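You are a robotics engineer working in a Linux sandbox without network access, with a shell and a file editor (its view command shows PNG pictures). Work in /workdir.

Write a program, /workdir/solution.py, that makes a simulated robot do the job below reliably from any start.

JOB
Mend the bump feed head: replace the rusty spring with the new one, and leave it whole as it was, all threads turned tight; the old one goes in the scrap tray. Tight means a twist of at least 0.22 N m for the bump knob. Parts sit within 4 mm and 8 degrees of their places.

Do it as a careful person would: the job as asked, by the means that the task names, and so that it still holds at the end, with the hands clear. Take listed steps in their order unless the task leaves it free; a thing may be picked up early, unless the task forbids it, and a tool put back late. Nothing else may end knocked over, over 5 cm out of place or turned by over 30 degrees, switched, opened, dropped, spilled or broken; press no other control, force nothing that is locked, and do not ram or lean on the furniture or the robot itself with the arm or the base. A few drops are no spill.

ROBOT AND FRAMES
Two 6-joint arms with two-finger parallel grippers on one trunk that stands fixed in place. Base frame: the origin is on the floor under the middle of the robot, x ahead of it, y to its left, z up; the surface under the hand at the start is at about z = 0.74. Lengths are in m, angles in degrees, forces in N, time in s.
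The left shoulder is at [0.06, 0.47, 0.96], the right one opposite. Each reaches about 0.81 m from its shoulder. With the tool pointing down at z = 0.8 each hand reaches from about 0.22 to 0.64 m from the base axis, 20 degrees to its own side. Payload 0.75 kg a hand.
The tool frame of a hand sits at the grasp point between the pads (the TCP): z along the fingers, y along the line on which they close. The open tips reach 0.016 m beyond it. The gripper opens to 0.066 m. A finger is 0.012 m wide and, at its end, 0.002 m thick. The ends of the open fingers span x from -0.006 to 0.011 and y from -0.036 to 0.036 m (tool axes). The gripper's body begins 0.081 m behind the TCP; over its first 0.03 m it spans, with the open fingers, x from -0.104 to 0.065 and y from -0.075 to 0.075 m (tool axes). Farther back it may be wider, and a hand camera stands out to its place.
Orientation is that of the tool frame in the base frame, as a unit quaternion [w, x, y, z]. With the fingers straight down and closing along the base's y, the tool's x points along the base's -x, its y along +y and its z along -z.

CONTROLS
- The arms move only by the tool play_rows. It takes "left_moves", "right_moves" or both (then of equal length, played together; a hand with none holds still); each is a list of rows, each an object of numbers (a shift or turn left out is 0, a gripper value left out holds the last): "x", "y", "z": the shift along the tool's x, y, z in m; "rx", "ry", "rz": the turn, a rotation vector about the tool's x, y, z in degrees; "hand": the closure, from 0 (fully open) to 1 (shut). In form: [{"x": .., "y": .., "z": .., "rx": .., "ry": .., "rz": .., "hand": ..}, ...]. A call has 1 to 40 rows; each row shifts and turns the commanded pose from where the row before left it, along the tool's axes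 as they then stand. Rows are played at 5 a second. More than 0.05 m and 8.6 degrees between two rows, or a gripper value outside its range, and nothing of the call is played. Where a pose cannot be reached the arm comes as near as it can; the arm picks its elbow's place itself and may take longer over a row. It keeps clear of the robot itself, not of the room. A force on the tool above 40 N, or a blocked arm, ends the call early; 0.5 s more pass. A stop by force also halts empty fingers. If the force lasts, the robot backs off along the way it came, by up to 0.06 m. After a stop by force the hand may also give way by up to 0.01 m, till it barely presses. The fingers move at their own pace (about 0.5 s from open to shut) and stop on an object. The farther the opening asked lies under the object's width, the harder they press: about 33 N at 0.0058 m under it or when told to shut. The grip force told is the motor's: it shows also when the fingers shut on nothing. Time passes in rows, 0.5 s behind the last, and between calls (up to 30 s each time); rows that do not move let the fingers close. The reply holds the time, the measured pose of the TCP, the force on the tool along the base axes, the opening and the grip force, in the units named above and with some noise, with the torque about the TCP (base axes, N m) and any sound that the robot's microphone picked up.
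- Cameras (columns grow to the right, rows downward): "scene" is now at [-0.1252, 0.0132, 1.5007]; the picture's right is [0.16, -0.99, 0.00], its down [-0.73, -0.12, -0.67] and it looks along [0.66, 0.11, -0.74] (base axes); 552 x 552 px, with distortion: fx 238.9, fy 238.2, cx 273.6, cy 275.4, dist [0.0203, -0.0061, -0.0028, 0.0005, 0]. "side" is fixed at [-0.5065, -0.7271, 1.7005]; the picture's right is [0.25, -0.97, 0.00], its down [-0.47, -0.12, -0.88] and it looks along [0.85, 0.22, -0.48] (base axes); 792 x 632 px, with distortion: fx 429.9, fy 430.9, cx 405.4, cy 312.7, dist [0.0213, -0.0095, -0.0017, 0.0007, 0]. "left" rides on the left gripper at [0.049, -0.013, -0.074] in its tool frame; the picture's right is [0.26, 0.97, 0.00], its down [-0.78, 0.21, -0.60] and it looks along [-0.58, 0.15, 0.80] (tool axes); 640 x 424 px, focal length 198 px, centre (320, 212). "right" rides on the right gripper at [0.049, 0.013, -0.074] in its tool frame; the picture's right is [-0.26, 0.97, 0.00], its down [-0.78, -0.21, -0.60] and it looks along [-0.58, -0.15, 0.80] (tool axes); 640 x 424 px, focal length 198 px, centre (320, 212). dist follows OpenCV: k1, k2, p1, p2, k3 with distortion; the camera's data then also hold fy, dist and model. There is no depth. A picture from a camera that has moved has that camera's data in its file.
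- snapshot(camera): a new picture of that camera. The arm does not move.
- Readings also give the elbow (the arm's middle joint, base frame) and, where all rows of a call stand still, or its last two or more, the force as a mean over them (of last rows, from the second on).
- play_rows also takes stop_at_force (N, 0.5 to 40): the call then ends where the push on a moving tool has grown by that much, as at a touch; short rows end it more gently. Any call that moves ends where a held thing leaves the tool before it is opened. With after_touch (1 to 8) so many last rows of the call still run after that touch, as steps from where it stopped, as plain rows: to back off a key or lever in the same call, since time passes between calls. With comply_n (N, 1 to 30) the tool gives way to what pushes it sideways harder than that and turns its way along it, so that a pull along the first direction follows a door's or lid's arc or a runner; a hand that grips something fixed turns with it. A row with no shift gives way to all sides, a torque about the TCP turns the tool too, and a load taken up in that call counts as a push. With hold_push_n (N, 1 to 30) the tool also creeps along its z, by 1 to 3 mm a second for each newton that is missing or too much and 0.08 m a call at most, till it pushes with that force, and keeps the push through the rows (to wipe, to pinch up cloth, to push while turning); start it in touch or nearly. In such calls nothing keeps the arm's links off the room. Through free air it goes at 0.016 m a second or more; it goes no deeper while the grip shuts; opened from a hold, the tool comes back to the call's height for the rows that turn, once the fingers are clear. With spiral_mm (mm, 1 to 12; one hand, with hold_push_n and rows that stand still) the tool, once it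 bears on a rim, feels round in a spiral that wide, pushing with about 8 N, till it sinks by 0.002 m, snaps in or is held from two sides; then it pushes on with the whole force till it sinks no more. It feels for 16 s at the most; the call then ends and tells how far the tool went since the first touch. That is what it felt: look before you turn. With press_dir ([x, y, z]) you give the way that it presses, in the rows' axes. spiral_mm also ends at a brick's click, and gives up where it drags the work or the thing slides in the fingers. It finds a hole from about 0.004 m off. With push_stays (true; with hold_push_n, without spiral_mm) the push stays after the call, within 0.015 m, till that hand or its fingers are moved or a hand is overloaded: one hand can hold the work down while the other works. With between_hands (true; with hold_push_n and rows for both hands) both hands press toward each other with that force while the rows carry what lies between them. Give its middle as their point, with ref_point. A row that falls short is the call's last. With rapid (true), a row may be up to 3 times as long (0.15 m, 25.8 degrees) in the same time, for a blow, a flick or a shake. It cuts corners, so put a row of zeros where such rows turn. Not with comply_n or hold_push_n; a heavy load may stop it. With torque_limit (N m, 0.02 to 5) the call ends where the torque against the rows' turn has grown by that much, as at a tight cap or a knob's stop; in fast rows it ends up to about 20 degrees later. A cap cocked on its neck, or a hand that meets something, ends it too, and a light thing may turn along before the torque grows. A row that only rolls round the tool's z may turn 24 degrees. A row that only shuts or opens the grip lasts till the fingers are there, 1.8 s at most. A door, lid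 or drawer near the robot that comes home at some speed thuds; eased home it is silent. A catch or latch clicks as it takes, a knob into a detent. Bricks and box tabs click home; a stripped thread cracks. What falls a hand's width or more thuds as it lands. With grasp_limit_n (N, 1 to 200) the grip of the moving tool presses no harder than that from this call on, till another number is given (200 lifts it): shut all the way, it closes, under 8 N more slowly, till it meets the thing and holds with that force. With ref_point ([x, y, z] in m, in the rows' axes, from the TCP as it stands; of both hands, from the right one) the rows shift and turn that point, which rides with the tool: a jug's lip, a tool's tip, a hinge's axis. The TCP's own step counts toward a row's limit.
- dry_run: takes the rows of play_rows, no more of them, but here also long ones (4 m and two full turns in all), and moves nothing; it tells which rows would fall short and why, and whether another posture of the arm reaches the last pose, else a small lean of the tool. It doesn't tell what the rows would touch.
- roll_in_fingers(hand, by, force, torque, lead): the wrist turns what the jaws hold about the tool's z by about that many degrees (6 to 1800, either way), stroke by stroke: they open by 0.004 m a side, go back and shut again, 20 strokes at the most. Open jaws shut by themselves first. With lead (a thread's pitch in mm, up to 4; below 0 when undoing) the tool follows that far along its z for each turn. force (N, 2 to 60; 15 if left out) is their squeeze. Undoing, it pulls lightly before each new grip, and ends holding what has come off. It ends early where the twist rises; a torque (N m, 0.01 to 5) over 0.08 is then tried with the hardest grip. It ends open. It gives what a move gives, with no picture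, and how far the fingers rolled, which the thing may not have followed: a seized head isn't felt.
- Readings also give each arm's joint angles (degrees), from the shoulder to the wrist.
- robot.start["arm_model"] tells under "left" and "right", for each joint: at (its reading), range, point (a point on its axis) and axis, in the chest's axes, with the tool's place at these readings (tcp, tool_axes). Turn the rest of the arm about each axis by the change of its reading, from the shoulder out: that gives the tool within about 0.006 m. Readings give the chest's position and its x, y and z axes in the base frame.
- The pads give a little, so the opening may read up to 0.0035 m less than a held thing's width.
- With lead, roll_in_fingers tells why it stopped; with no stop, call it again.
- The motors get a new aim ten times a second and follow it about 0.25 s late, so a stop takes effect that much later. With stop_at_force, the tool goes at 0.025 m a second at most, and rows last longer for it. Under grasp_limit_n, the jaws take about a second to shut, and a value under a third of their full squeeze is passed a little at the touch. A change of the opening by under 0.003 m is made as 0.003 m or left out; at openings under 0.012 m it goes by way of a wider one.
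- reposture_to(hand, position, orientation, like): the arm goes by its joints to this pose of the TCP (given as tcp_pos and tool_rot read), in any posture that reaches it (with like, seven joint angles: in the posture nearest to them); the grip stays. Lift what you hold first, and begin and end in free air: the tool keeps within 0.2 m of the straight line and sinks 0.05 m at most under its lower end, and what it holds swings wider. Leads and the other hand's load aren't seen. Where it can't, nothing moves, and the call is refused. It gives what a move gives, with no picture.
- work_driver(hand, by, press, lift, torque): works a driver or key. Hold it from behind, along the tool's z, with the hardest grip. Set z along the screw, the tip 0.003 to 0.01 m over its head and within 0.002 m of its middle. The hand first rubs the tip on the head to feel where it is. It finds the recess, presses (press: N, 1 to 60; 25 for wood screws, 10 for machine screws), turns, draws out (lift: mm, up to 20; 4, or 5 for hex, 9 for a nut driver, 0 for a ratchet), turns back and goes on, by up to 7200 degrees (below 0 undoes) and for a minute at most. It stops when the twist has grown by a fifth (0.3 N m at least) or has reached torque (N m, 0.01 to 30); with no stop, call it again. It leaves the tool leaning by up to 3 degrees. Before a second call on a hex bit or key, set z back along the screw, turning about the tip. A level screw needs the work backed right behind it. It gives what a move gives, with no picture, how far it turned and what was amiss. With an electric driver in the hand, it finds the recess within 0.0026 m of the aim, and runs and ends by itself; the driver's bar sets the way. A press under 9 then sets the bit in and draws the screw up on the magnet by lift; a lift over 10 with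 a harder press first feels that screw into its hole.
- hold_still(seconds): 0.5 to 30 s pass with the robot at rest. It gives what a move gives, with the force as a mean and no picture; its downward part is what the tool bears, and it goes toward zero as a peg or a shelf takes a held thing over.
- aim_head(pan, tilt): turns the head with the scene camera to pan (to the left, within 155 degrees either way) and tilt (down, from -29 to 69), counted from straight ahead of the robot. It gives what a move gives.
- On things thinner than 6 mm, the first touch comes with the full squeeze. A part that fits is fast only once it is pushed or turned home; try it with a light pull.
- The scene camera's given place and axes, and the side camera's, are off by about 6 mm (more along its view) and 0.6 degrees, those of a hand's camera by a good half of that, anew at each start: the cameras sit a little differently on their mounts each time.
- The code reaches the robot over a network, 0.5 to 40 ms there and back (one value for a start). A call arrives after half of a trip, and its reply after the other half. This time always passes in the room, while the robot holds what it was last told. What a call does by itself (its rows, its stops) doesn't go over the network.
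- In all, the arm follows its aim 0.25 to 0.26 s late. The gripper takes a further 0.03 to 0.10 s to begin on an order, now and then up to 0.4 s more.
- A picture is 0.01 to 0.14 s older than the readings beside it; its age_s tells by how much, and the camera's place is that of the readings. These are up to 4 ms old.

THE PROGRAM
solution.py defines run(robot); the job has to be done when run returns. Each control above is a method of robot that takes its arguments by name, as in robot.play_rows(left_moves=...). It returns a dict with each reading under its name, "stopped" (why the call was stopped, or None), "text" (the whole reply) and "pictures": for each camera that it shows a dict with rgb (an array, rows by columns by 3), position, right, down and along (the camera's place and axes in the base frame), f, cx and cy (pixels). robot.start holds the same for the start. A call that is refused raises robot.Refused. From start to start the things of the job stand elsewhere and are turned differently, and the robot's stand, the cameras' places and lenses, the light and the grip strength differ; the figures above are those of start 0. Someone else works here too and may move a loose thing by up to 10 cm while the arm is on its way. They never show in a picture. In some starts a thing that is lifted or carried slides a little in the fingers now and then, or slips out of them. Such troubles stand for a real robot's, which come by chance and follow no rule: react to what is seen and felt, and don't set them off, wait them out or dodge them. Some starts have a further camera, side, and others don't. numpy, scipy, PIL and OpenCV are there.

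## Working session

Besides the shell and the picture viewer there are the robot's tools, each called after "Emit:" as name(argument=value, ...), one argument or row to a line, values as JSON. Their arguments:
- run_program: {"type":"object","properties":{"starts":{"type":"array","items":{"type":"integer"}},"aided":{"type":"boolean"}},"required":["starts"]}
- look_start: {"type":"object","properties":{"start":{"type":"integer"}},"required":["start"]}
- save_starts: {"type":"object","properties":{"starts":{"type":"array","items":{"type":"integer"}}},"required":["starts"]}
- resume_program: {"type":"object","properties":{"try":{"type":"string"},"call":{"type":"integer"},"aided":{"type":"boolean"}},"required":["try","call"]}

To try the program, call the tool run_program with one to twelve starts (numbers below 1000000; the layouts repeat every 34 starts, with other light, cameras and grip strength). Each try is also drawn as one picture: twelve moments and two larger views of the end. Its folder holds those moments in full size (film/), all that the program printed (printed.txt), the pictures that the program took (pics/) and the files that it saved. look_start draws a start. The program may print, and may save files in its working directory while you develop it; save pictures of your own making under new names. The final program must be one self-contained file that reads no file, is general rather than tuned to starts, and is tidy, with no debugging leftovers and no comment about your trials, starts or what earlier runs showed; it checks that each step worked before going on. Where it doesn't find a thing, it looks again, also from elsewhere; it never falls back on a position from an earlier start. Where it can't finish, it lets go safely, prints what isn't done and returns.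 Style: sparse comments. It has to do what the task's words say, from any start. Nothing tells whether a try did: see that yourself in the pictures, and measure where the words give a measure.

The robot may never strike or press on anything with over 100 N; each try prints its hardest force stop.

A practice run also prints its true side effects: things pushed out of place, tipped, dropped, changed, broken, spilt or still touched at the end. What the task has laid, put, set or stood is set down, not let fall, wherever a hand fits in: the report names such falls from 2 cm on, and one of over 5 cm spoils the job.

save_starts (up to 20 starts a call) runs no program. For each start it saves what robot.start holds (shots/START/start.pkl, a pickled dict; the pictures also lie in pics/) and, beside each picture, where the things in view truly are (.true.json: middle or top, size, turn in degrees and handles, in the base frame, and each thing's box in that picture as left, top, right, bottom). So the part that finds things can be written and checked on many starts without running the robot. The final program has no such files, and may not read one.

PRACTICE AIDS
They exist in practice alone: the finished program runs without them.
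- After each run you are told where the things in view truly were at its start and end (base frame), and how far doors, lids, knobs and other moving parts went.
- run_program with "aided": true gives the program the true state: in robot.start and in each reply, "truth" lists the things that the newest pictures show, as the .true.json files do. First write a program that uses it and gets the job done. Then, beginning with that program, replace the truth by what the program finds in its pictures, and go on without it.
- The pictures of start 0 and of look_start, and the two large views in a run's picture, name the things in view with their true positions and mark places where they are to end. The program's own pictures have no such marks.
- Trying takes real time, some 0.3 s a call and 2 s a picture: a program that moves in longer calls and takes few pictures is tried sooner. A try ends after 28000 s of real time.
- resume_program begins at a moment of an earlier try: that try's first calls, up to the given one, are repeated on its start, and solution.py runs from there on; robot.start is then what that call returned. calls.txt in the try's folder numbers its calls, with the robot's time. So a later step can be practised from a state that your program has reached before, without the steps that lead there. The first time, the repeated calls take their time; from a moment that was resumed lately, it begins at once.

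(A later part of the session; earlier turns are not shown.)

View /workdir/v/m_scene0.png

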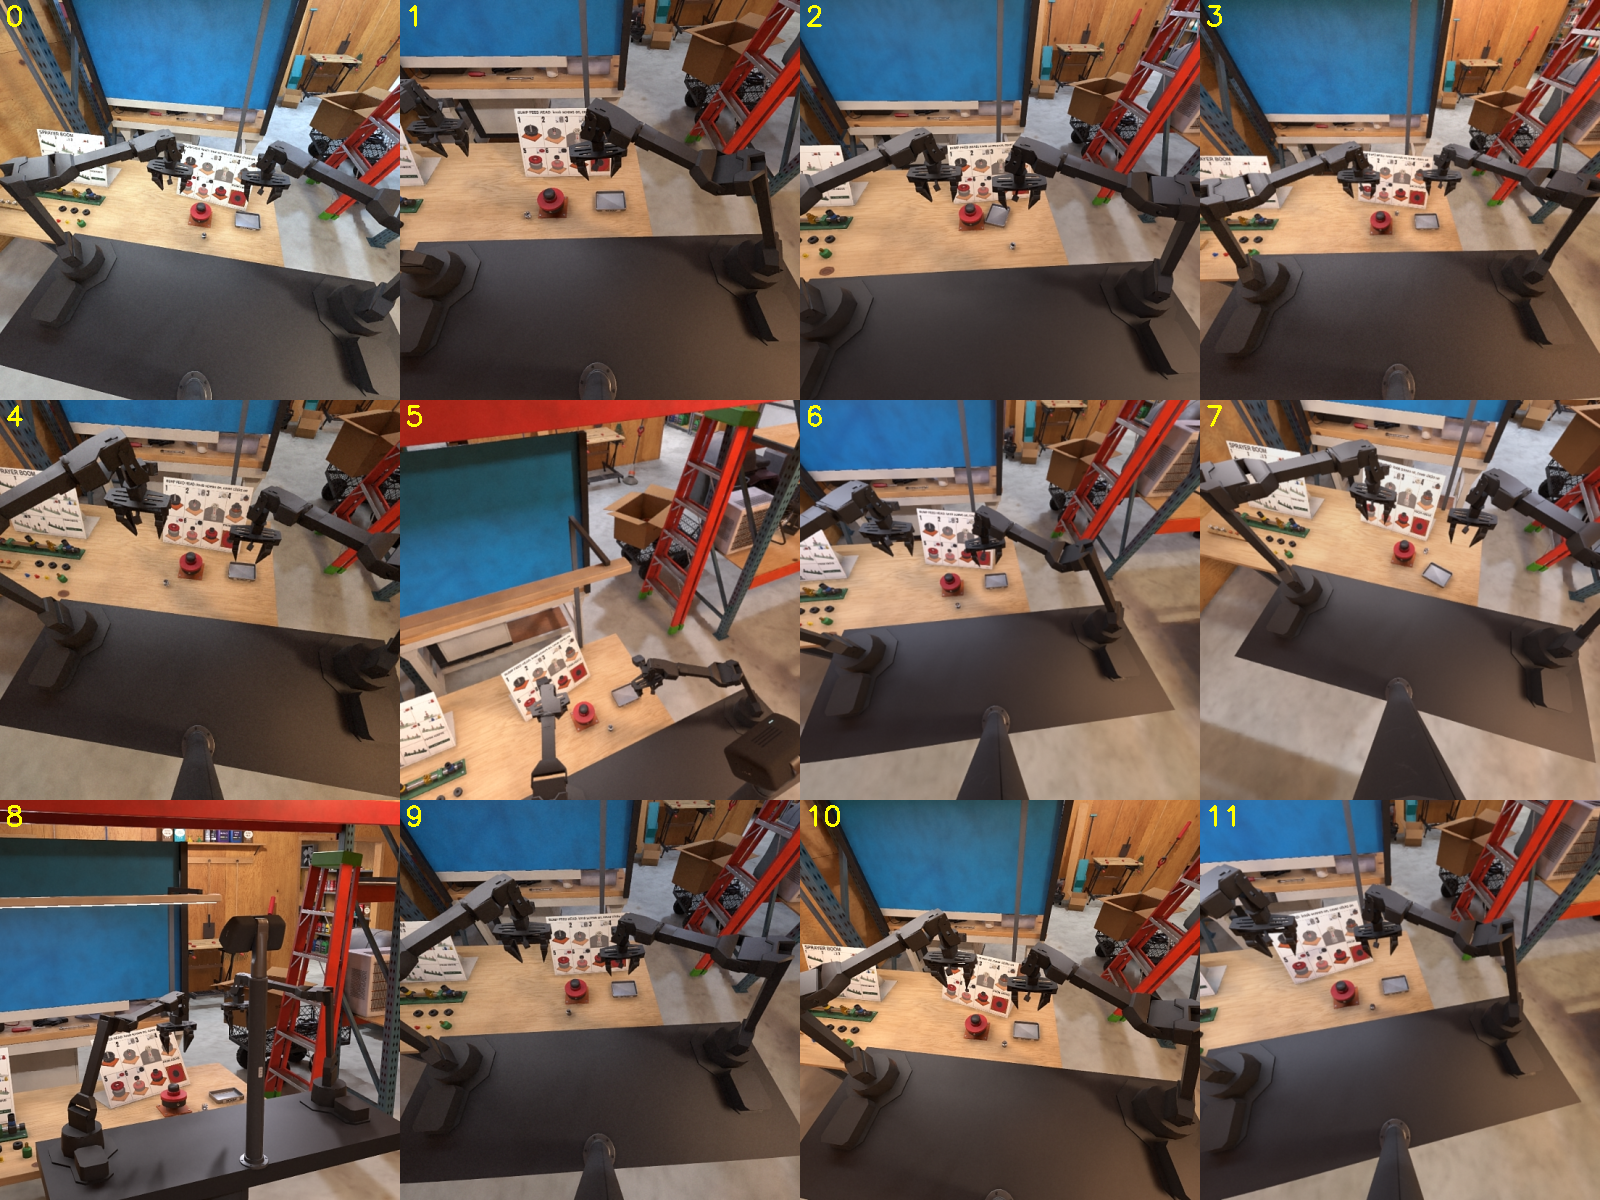

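View /workdir/v/m_scene1.png

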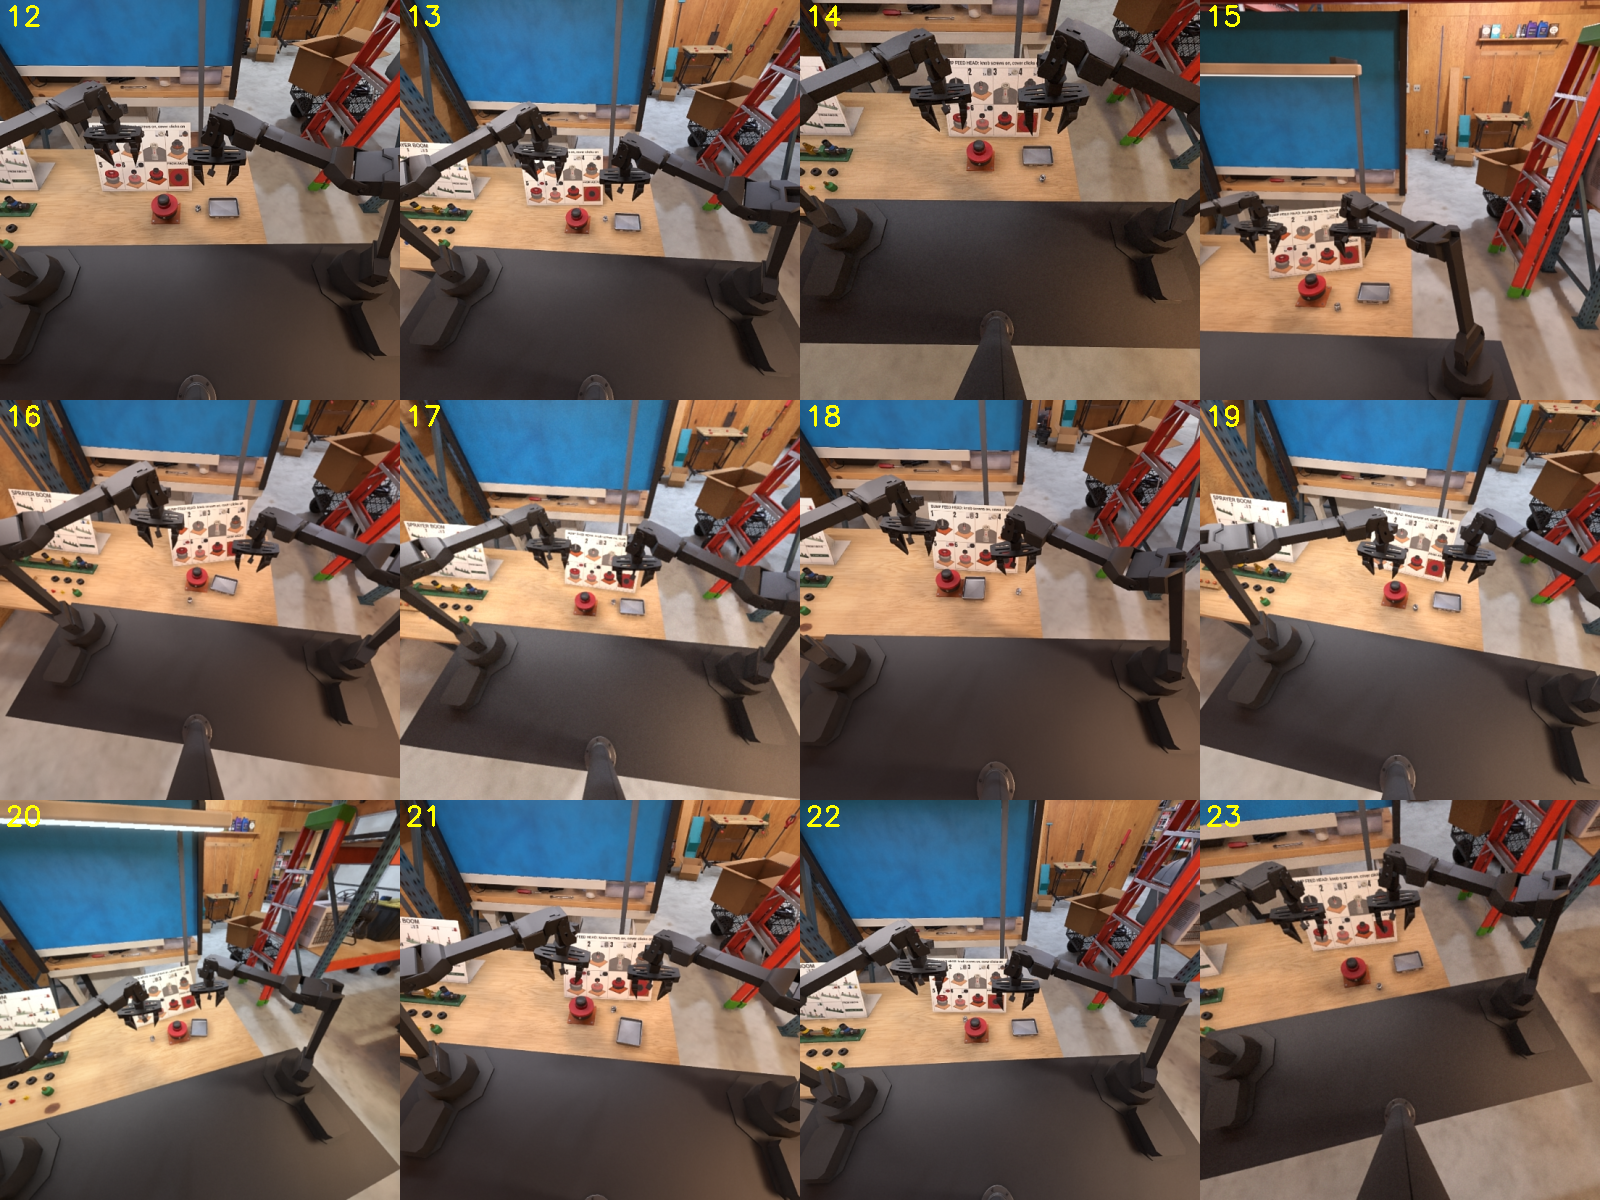

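View /workdir/v/m_scene2.png

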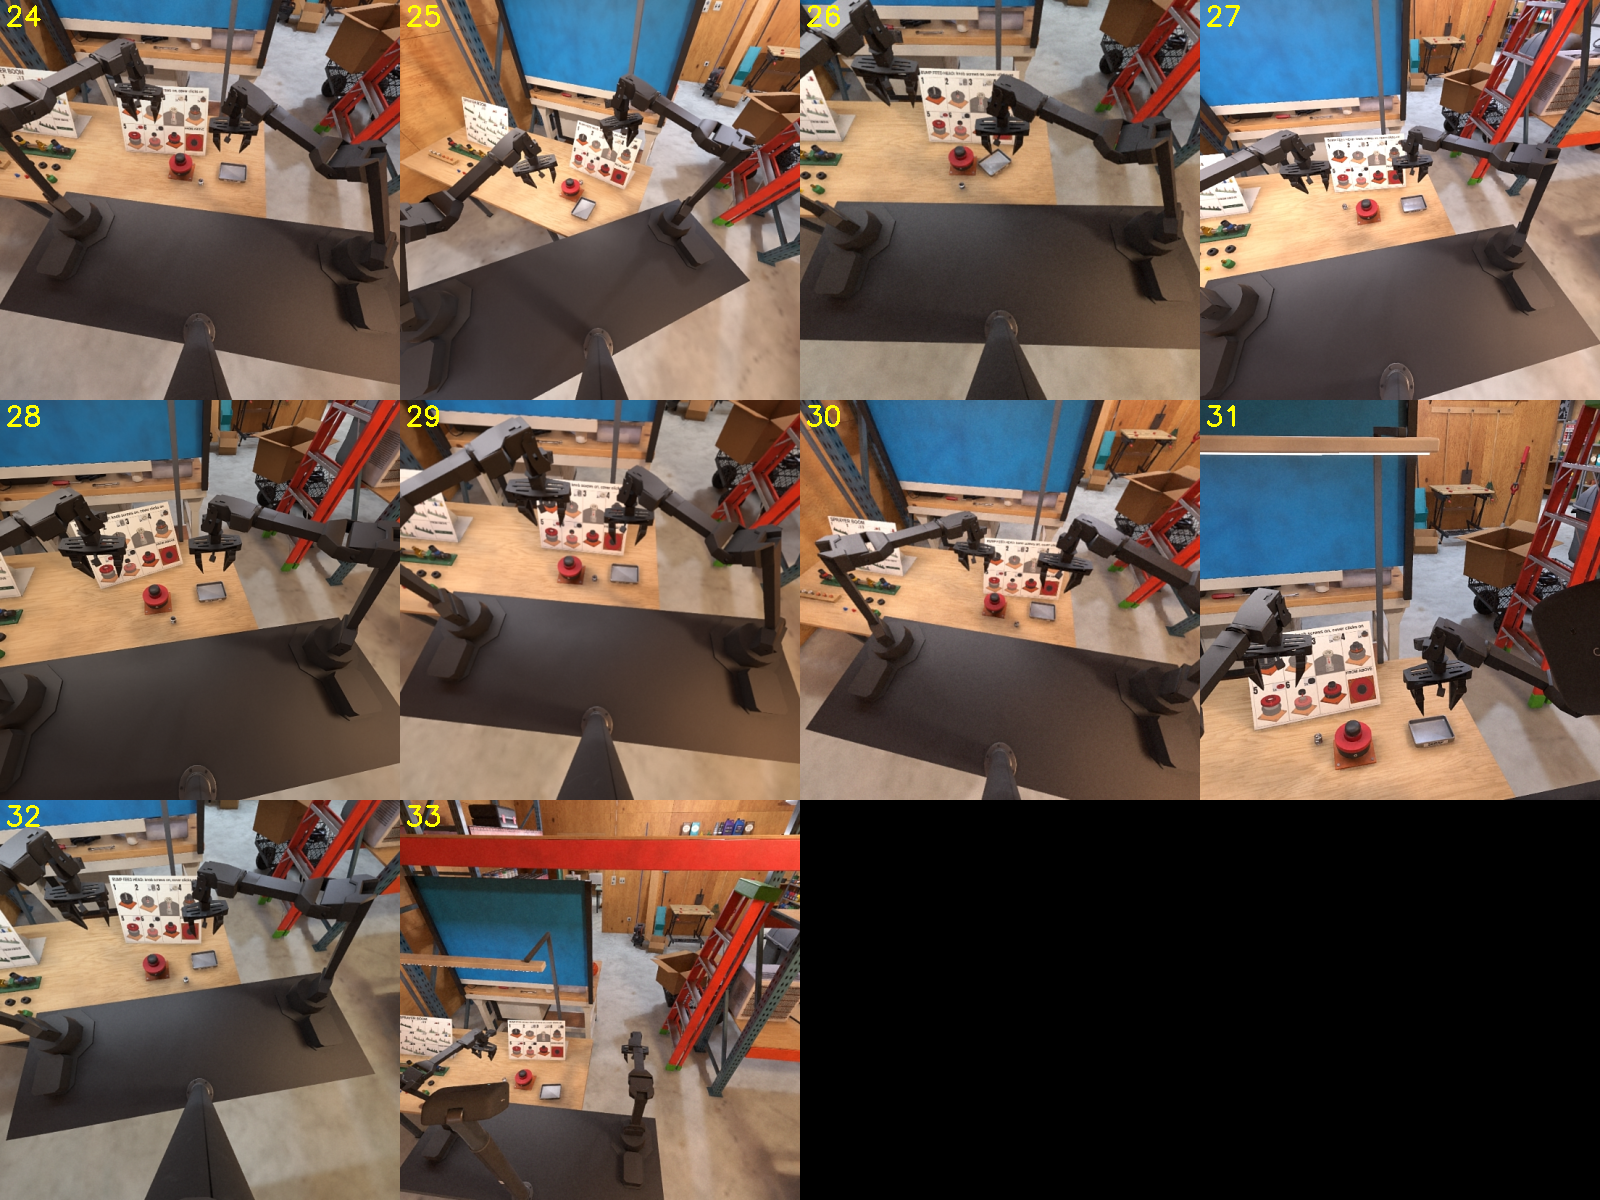

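```bash
cd /workdir; mkdir -p dev; cat > dev/lib0.py <<'E'
import numpy as np, cv2, pickle
from scipy.spatial.transform import Rotation as Rot

def quat_R(q):
    return Rot.from_quat([q[1], q[2], q[3], q[0]]).as_matrix()
def R_quat(R):
    x,y,z,w = Rot.from_matrix(R).as_quat(); return [w,x,y,z]
def Rz(d): return Rot.from_euler('z', d, degrees=True).as_matrix()
def Ry(d): return Rot.from_euler('y', d, degrees=True).as_matrix()
def Rx(d): return Rot.from_euler('x', d, degrees=True).as_matrix()
DOWN = np.diag([-1., 1., -1.])
np.set_printoptions(precision=4, suppress=True, linewidth=200)

class Arm:
    def __init__(s, robot, side):
        s.r, s.side = robot, side
        s.last = robot.start
        s.cp, s.cR = s.p.copy(), s.R.copy()
    @property
    def p(s): return np.array(s.last[s.side + '_tcp_pos'])
    @property
    def R(s): return quat_R(s.last[s.side + '_tool_rot'])
    @property
    def F(s): return np.array(s.last[s.side + '_contact_force'])
    @property
    def T(s): return np.array(s.last[s.side + '_ft_torque'])
    @property
    def gap(s): return s.last[s.side + '_finger_gap']
    @property
    def q(s): return np.array(s.last[s.side + '_joint angles'])
    def rows(s, rows, **kw):
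        s.last = s.r.play_rows(**{s.side + '_moves': rows}, **kw)
        for w in rows:
            s.cp = s.cp + s.cR @ np.array([w.get(k, 0) for k in 'xyz'])
            s.cR = s.cR @ Rot.from_rotvec([w.get(k, 0) for k in ('rx','ry','rz')], degrees=True).as_matrix()
        return s.last
    def plan(s, p, R, step=0.03, turn=7, hand=None):
        p = np.array(p, float)
        rv = Rot.from_matrix(s.cR.T @ R).as_rotvec(degrees=True)
        n = max(1, int(np.ceil(max(np.linalg.norm(p - s.cp) / step, np.linalg.norm(rv) / turn))))
        out = []; Rc = s.cR.copy(); d = (p - s.cp) / n
        dR = Rot.from_rotvec(rv / n, degrees=True).as_matrix()
        for i in range(n):
            l = Rc.T @ d
            w = dict(x=l[0], y=l[1], z=l[2], rx=rv[0]/n, ry=rv[1]/n, rz=rv[2]/n)
            w = {k: float(v) for k, v in w.items()}
            if hand is not None: w['hand'] = hand
            out.append(w); Rc = Rc @ dR
        return out
    def go(s, p, R=None, step=0.03, turn=7, hand=None, **kw):
        rows = s.plan(p, s.cR if R is None else R, step, turn, hand)
        for i in range(0, len(rows), 40):
            s.rows(rows[i:i+40], **kw)
            if s.last['stopped']: break
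        return s.last
    def show(s, tag=''):
        e = Rot.from_matrix(s.R @ s.cR.T).as_rotvec(degrees=True)
        print(tag, s.side, 't', s.last['t'], 'p', s.p, 'err_mm', (s.p - s.cp) * 1000, 'rot', e.round(2), 'F', s.F, 'T', s.T, 'gap', s.gap, s.last[s.side+'_finger_force'], 'q', s.q, s.last['stopped'])
    def snap(s, cam=None):
        cam = cam or s.side
        o = s.r.snapshot(camera=cam)
        return o
E
cat > dev/ex1.py <<'E'
def run(robot):
    L, Rr = Arm(robot, 'left'), Arm(robot, 'right')
    print(robot.start.get('truth'))
    print([a for a in dir(robot) if not a.startswith('_')])
    Rr.go([0.25,-0.35,1.05], DOWN); Rr.show()
    print(Rr.last['text']); print(Rr.last.keys(), Rr.last['pictures'].keys())
    for y in (0.16, 0.06, -0.04):
        for z,pitch,x in ((0.98,-30,0.55),(0.90,-30,0.53)):
            if y==0.06 and z<0.95: z=0.92
            L.go([x,y,z], Rz(-20)@Ry(pitch)@DOWN); L.show()
            o=L.snap()
            print(o['text'], o.keys())
    L.go([0.42,0.08,0.98], DOWN); L.show()
    for yaw in (0,-45,-90):
        for p in ([-0.02,0,0.90],[-0.09,0,0.84],[-0.09,0,0.79]):
            L.go(np.array([0.42,0.08,0])+Rz(yaw)@np.array(p), Rz(yaw)@DOWN); L.show(); L.snap()
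        L.go(L.cp+[0,0,0.12])
    L.go([0.3,0.3,1.05],DOWN)
    L.snap('scene')
E
cat dev/lib0.py dev/ex1.py > solution.py
```

```text
(no output)
```

Emit:
run_program(
  starts=[0],
  aided=true,
)

```text
start 0: the program ran to its end; ended at 32 s after 37 calls; force stops 0; side effects: none; picture: runs/003_start0/film.png
truly, at the start (base frame, m): new spring middle [0.308, 0.045, 0.753], turned 14.0 degrees; head cover middle [0.42, 0.08, 0.812], turned -90.0 degrees; bump knob middle [0.42, 0.08, 0.841], turned -90.0 degrees; scrap tray top [0.44, -0.17, 0.744], turned -90.0 degrees; scrap tray middle [0.44, -0.17, 0.751], turned -90.0 degrees; leaflet middle [0.634, 0.032, 0.873], turned -99.0 degrees
truly, at the end (base frame, m): new spring middle [0.308, 0.045, 0.753], turned 14.0 degrees; head cover middle [0.42, 0.08, 0.812], turned -90.0 degrees; bump knob middle [0.42, 0.08, 0.841], turned -90.0 degrees; scrap tray top [0.44, -0.17, 0.744], turned -90.0 degrees; scrap tray middle [0.44, -0.17, 0.751], turned -90.0 degrees; hose coupler middle [0.27, 0.675, 0.765], turned -90.0 degrees
s(['stopped', 'text', 'taken', 'truth', 'pictures'])
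 left t 9.6 p [0.5423 0.0056 0.9502] err_mm [ -7.7  45.6 -29.8] rot [0.48 0.52 0.31] F [-6.4  7.3  0.1] T [-0.04 -0.07  0.08] gap 0.066 0.0 q [ 47.9  60.1   0.   17.  -13.9  77.1  28.2] None
taken dict_keys(['stopped', 'text', 'taken', 'truth', 'pictures'])
 left t 10.8 p [0.5246 0.0058 0.8611] err_mm [ -5.4  45.8 -38.9] rot [0.87 0.93 0.04] F [ 12.7 -13.2  -2.5] T [ 0.02  0.04 -0.09] gap 0.066 0.1 q [ 49.2  53.5   0.   47.  -17.2  55.4  35.9] None
taken dict_keys(['stopped', 'text', 'taken', 'truth', 'pictures'])
 left t 12.8 p [0.4133 0.1195 0.9466] err_mm [ -6.7  39.5 -33.4] rot [ 0.34 -0.   -0.57] F [ 8.6 -9.2  0.8] T [-0.01 -0.08 -0.1 ] gap 0.066 0.1 q [44.9 30.   0.  68.3 -0.2 82.  44.2] None
 left t 13.9 p [0.3961 0.1232 0.8787] err_mm [ -3.9  43.2 -21.3] rot [-0.46 -0.46 -0.11] F [ 1.2 -0.2  2.8] T [ 0.05  0.04 -0.08] gap 0.066 0.0 q [45.9 30.2  0.  81.6 -0.1 67.7 45.8] None
 left t 15.2 p [0.3245 0.124  0.8082] err_mm [ -5.5  44.  -31.8] rot [ 0.57  0.23 -0.23] F [ 6.1 -7.5 -3.8] T [ 0.04  0.07 -0.1 ] gap 0.066 0.0 q [52.7 29.6  0.  98.  -0.2 53.  52.5] None
 left t 16.1 p [0.3264 0.1215 0.7685] err_mm [ -3.6  41.5 -21.5] rot [-0.46 -0.57 -0.11] F [ 1.3 -0.1  2.5] T [ 0.01  0.09 -0.03] gap 0.066 0.1 q [52.7 34.3  0.  99.1 -0.2 45.9 52.7] None
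 left t 19.4 p [0.3953 0.1374 0.8747] err_mm [-10.5579  43.2579 -25.3   ] rot [0.3  0.12 0.08] F [-7.6  6.5  0.5] T [ 0.03 -0.06  0.11] gap 0.066 0.1 q [44.8 29.1  0.  84.2 -0.1 67.  -0.1] None
 left t 20.7 p [0.3475 0.185  0.8093] err_mm [ -8.8604  41.3604 -30.7   ] rot [ 0.69  0.46 -0.18] F [ 5.3 -6.4 -4.1] T [0.06 0.   0.07] gap 0.066 0.1 q [ 44.8  25.2   0.  105.9  -0.1  49.8  -0.4] None
 left t 21.6 p [0.3497 0.1825 0.7693] err_mm [ -6.6604  38.8604 -20.7   ] rot [-0.28 -0.38 -0.18] F [ 0.1 -1.8  2. ] T [0.09 0.01 0.03] gap 0.066 0.1 q [ 44.8  30.3   0.  106.9  -0.1  42.4  -0.4] None
 left t 24.9 p [0.4078 0.1422 0.8746] err_mm [-12.2  42.2 -25.4] rot [-0.08  0.08 -0.08] F [-6.9  5.1  0. ] T [-0.1   0.    0.14] gap 0.066 0.1 q [ 43.3  29.9   0.   82.8   0.1  67.3 -46.9] None
 left t 26.2 p [0.4106 0.2109 0.8087] err_mm [ -9.4  40.9 -31.3] rot [ 0.16  0.65 -0.16] F [ 6.7 -6.4 -3.5] T [0.03 0.08 0.07] gap 0.066 0.1 q [ 36.4  29.7   0.   97.8   0.2  53.2 -53.9] None
 left t 27.1 p [0.4143 0.2085 0.7699] err_mm [ -5.7  38.5 -20.1] rot [-0.65 -0.49 -0.16] F [ 0.9 -1.7  3.3] T [0.08 0.03 0.07] gap 0.066 0.1 q [ 36.4  34.3   0.   98.7   0.2  46.2 -54. ] None
```

```bash
cd /workdir; ls runs/003_start0 runs/003_start0/*/; head -c 6000 runs/003_start0/printed.txt; head -20 runs/003_start0/calls.txt
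```

```text
runs/003_start0:
calls.txt
film
film.png
pics
printed.txt
solution.py

runs/003_start0/film/:
00_0s.png
01_6s.png
02_6s.png
03_11s.png
04_16s.png
05_16s.png
06_22s.png
07_22s.png
08_27s.png
09_32s.png
10_32s.png
11_32s.png

runs/003_start0/pics/:
000_left.json
000_left.png
000_right.json
000_right.png
000_scene.json
000_scene.png
000_side.json
000_side.png
003_left.json
003_left.png
006_left.json
006_left.png
008_left.json
008_left.png
010_left.json
010_left.png
012_left.json
012_left.png
015_left.json
015_left.png
018_left.json
018_left.png
020_left.json
020_left.png
023_left.json
023_left.png
026_left.json
026_left.png
028_left.json
028_left.png
031_left.json
031_left.png
034_left.json
034_left.png
036_left.json
036_left.png
039_left.json
039_left.png
042_scene.json
042_scene.png
[{'name': 'new spring', 'centre': [0.308, 0.045, 0.753], 'size': [0.024, 0.024, 0.026], 'yaw': 14.0, 'tilt': 0, 'foot_top_z': [0.74, 0.766]}, {'name': 'head cover', 'centre': [0.42, 0.08, 0.812], 'size': [0.109, 0.109, 0.027], 'yaw': -90.0, 'tilt': 0, 'foot_top_z': [0.798, 0.825]}, {'name': 'bump knob', 'centre': [0.42, 0.08, 0.841], 'size': [0.046, 0.046, 0.023], 'yaw': -90.0, 'tilt': 0, 'foot_top_z': [0.829, 0.852]}, {'name': 'scrap tray', 'top': [0.44, -0.17, 0.744], 'size': [0.12, 0.09], 'yaw': -90.0}, {'name': 'scrap tray', 'centre': [0.44, -0.17, 0.751], 'size': [0.13, 0.1, 0.022], 'yaw': -90.0, 'tilt': 0, 'foot_top_z': [0.74, 0.762]}, {'name': 'leaflet', 'centre': [0.634, 0.032, 0.873], 'size': [0.42, 0.193, 0.265], 'yaw': -99.0, 'tilt': 0, 'foot_top_z': [0.74, 1.005]}]
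['Refused', 'start']
 right t 2.2 p [ 0.2501 -0.3482  1.0509] err_mm [0.1 1.8 0.9] rot [ 0.69 -0.23 -0.34] F [2.9 3.  2.8] T [ 0.08 -0.04 -0.08] gap 0.066 0.2 q [ 32.3 -25.6   0.  116.7   0.5  88.4  32.5] None
t: 2.2
left_tcp_pos: [0.3063, 0.1782, 1.0592]
left_tool_rot: [-0.007, 0.001, 1.0, 0.008]
left_contact_force: [-1.3, 1.4, 0.3]
left_ft_torque: [-0.01, -0.05, -0.01]
left_finger_gap: 0.066
left_finger_force: 0.1
left_joint angles: [49.8, 5.1, 0.0, 83.9, 0.0, 92.2, 49.7]
left_elbow: [0.1159, 0.404, 1.2529]
right_tcp_pos: [0.2501, -0.3482, 1.0509]
right_tool_rot: [0.002, 0.003, 1.0, 0.006]
right_contact_force: [2.9, 3.0, 2.8]
right_ft_torque: [0.08, -0.04, -0.08]
right_finger_gap: 0.066
right_finger_force: 0.2
right_joint angles: [32.3, -25.6, 0.0, 116.7, 0.5, 88.4, 32.5]
right_elbow: [-0.0041, -0.5109, 1.256]
right joints allow a turn about the tool's z of: [140.0, -200.0]
chest position: [-0.0001, -0.0001, 0.9599]
chest axes: [[1.0, 0.0, 0.0], [0.0, 1.0, 0.0], [0.0, 0.0, 1.0]]
head pan, tilt: [9.2, 47.9]
dict_keys(['stopped', 'text', 't', 'left_tcp_pos', 'left_tool_rot', 'left_contact_force', 'left_ft_torque', 'left_finger_gap', 'left_finger_force', 'left_joint angles', 'left_elbow', 'right_tcp_pos', 'right_tool_rot', 'right_contact_force', 'right_ft_torque', 'right_finger_gap', 'right_finger_force', 'right_joint angles', 'right_elbow', "right joints allow a turn about the tool's z of", 'chest position', 'chest axes', 'head pan, tilt', 'truth', 'pictures']) dict_keys([])
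 left t 4.5 p [0.5462 0.1593 0.9777] err_mm [-3.8 -0.7 -2.3] rot [0.22 0.93 0.23] F [-9.2  6.5 -1.9] T [-0.05  0.11  0.07] gap 0.066 0.1 q [35.1 26.4  0.  73.2 -9.2 52.6 19.1] None
taken dict_keys(['stopped', 'text', 'taken', 'truth', 'pictures'])
 left t 5.6 p [0.5334 0.1604 0.9053] err_mm [3.4 0.4 5.3] rot [-0.13 -0.22  0.3 ] F [ 1.9 -0.5  2.6] T [ 0.05  0.09 -0.03] gap 0.066 0.1 q [ 36.   28.    0.   85.3 -13.   38.3  24.4] None
taken dict_keys(['stopped', 'text', 'taken', 'truth', 'pictures'])
 left t 7.2 p [0.5511 0.0623 0.9791] err_mm [ 1.1  2.3 -0.9] rot [0.3  0.44 0.51] F [-11.5  10.4  -3.6] T [ 0.   -0.09  0.08] gap 0.066 0.1 q [ 43.3  42.8   0.   44.6 -12.7  65.8  26.1] None
taken dict_keys(['stopped', 'text', 'taken', 'truth', 'pictures'])
 left t 8.4 p [0.5319 0.0618 0.907 ] err_mm [  1.9   1.8 -13. ] rot [1.02 1.13 0.06] F [ 12.1 -10.7  -1.2] T [ 0.09  0.1  -0.05] gap 0.066 0.1 q [ 44.7  41.5   0.   60.7 -15.1  52.7  31. ] None
taken dict_keys(['stopped', 'text', 'taken', 'truth', 'pictures'])
 left t 9.6 p [0.5423 0.0056 0.9502] err_mm [ -7.7  45.6 -29.8] rot [0.48 0.52 0.31] F [-6.4  7.3  0.1] T [-0.04 -0.07  0.08] gap 0.066 0.0 q [ 47.9  60.1   0.   17.  -13.9  77.1  28.2] None
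taken dict_keys(['stopped', 'text', 'taken', 'truth', 'pictures'])
 left t 10.8 p [0.5246 0.0058 0.8611] err_mm [ -5.4  45.8 -38.9] rot [0.87 0.93 0.04] F [ 12.7 -13.2  -2.5] T [ 0.02  0.04 -0.09] gap 0.066 0.1 q [ 49.2  53.5   0.   47.  -17.2  55.4  35.9] None
taken dict_keys(['stopped', 'text', 'taken', 'truth', 'pictures'])
 left t 12.8 p [0.4133 0.1195 0.9466] err_mm [ -6.7  39.5 -33.4] rot [ 0.34 -0.   -0.57] F [ 8.6 -9.2  0.8] T [-0.01 -0.08 -0.1 ] gap 0.066 0.1 q [44.9 30.   0.  68.3 -0.2 82.  44.2] None
 left t 13.9 p [0.3961 0.1232 0.8787] err_mm [ -3.9  43.2 -21.3] rot [-0.46 -0.46 -0.11] F [ 1.2 -0.2  2.8] T [ 0.05  0.04 -0.08] gap 0.066 0.0 q [45.9 30.2  0.  81.6 -0.1 67.7 45.8] None
 left t 15.2 p [0.3245 0.124  0.8082] err_mm [ -5.5  44.  -31.8] rot [ 0.57  0.23 -0.23] F [ 6.1 -7.5 -3.8] T [ 0.04  0.07 -0.1 ] gap 0.066 0.0 q [52.7 29.6  0.  98.  -0.2 53.  52.5] None
 left t 16.1 p [0.3264 0.1215 0.7685] err_mm [ -3.6  41.5 -21.5] rot [-0.46 -0.57 -0.11] F [ 1.3 -0.1  2.5] T [ 0.01  0.09 -0.03] gap 0.066 0.1 q [52.7 34.3  0.  99.1 -0.2 45.9 52.7] None
 left t 19.4 p [0.3953 0.1374 0.8747] err_mm [-10.5579  43.2579 -25.3   ] rot [0.3  0.12 0.08] F [-7.6  6.5  0.5] T [ 0.03 -0.06  0.11] gap 0.066 0.1 q [44.8 29.1  0.  84.2 -0.1 67.  -0.1] None
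 left t 20.7 p [0.3475 0.185  0.8093] err_mm [ -8.8604  41.3604 -30.7   ] rot [ 0.69  0.46 -0.18] F [ 5.3 -6.4 -4.1] T [0.06 0.   0.07] gap 0.066 0.1 q [ 44.8  25.2   0.  105.9  -0.1  49.8  -0.4] None
 left t 21.6 p [0.3497 0.1825 0.7693] err_mm [ -6.6604  38.8604 -20.7   ] rot [-0.28 -0.38 -0.18] F [ 0.1 -1.8  2. ] T [0.09 0.01 0.03] gap 0.066 0.1 q [ 44.8  30.3   0.  106.9  -0.1  42.4  -0.4] None
 left t 24.9 p [0.4078 0.1422 0.8746] err_mm [-12.2  42.2 -25.4] rot [-0.08  0.08 -0.08] F [-6.9  5.1  0. ] T [-0.1   0.    0.14] gap 0.066 0.1 q [ 43.3  29.9   0.   82.8   0.1  67.3 -46.9] None
 left t 26.2 p [0.4106 0.2109 0.8087] err_mm [ -9.4  40.9 -31.3] rot [ 0.16  0.65 -0.16] F [ 6.7 -6.4 -3.5] T [0.03 0.08 0.07] gap 0.066 0.1 q [ 36.4  29.7   0.   97.8   0.2  53.2 -53.9] None
 left t 27.1 p [0.4143 0.2085 0.7699] err_mm [ -5.7  38.5 -20.1] rot [-0.65 -0.49 -0.16] F [ 0.9 -1.7  3.3] T [0.08 0.03 0.07] gap 0.066 0.1 q [ 36.4  34.3   0.   98.7   0.2  46.2 -54. ] None
1 2.2 s play_rows
2 4.5 s play_rows
3 4.5 s snapshot
4 5.6 s play_rows
5 5.6 s snapshot
6 7.2 s play_rows
7 7.2 s snapshot
8 8.4 s play_rows
9 8.4 s snapshot
10 9.6 s play_rows
11 9.6 s snapshot
12 10.8 s play_rows
13 10.8 s snapshot
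14 12.8 s play_rows
15 13.9 s play_rows
16 13.9 s snapshot
17 15.2 s play_rows
18 15.2 s snapshot
19 16.1 s play_rows
20 16.1 s snapshot
```

```bash
cd /workdir; cat > mk.py <<'E'
import sys,cv2,numpy as np,os
# usage: mk.py out ncols scale [crop=x0,y0,x1,y1] [rot] files...
out,nc,sc=sys.argv[1],int(sys.argv[2]),float(sys.argv[3])
fs=sys.argv[4:]; crop=None; rot=False
while fs[0].startswith('crop=') or fs[0]=='rot':
    if fs[0]=='rot': rot=True
    else: crop=[int(a) for a in fs[0][5:].split(',')]
    fs=fs[1:]
ims=[]
for f in fs:
    im=cv2.imread(f)
    if crop: im=im[crop[1]:crop[3],crop[0]:crop[2]]
    if rot: im=im[::-1,::-1].copy()
    im=cv2.resize(im,None,fx=sc,fy=sc,interpolation=cv2.INTER_CUBIC if sc>1 else cv2.INTER_AREA)
    cv2.putText(im,os.path.basename(f)[:-4],(4,16),0,0.55,(0,255,255),2)
    ims.append(im)
H=max(i.shape[0] for i in ims); W=max(i.shape[1] for i in ims)
ims=[cv2.copyMakeBorder(i,0,H-i.shape[0],0,W-i.shape[1],cv2.BORDER_CONSTANT) for i in ims]
while len(ims)%nc: ims.append(np.zeros_like(ims[0]))
cv2.imwrite(out,np.vstack([np.hstack(ims[i:i+nc]) for i in range(0,len(ims),nc)]))
E
P=runs/003_start0/pics; python3 mk.py v/a.png 2 1.4 rot $P/003_left.png $P/006_left.png $P/008_left.png $P/010_left.png $P/012_left.png $P/015_left.png;  python3 mk.py v/b.png 3 0.9 $P/018_left.png $P/020_left.png $P/023_left.png $P/026_left.png $P/028_left.png $P/031_left.png $P/034_left.png $P/036_left.png $P/039_left.png
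```

```text
(no output)
```

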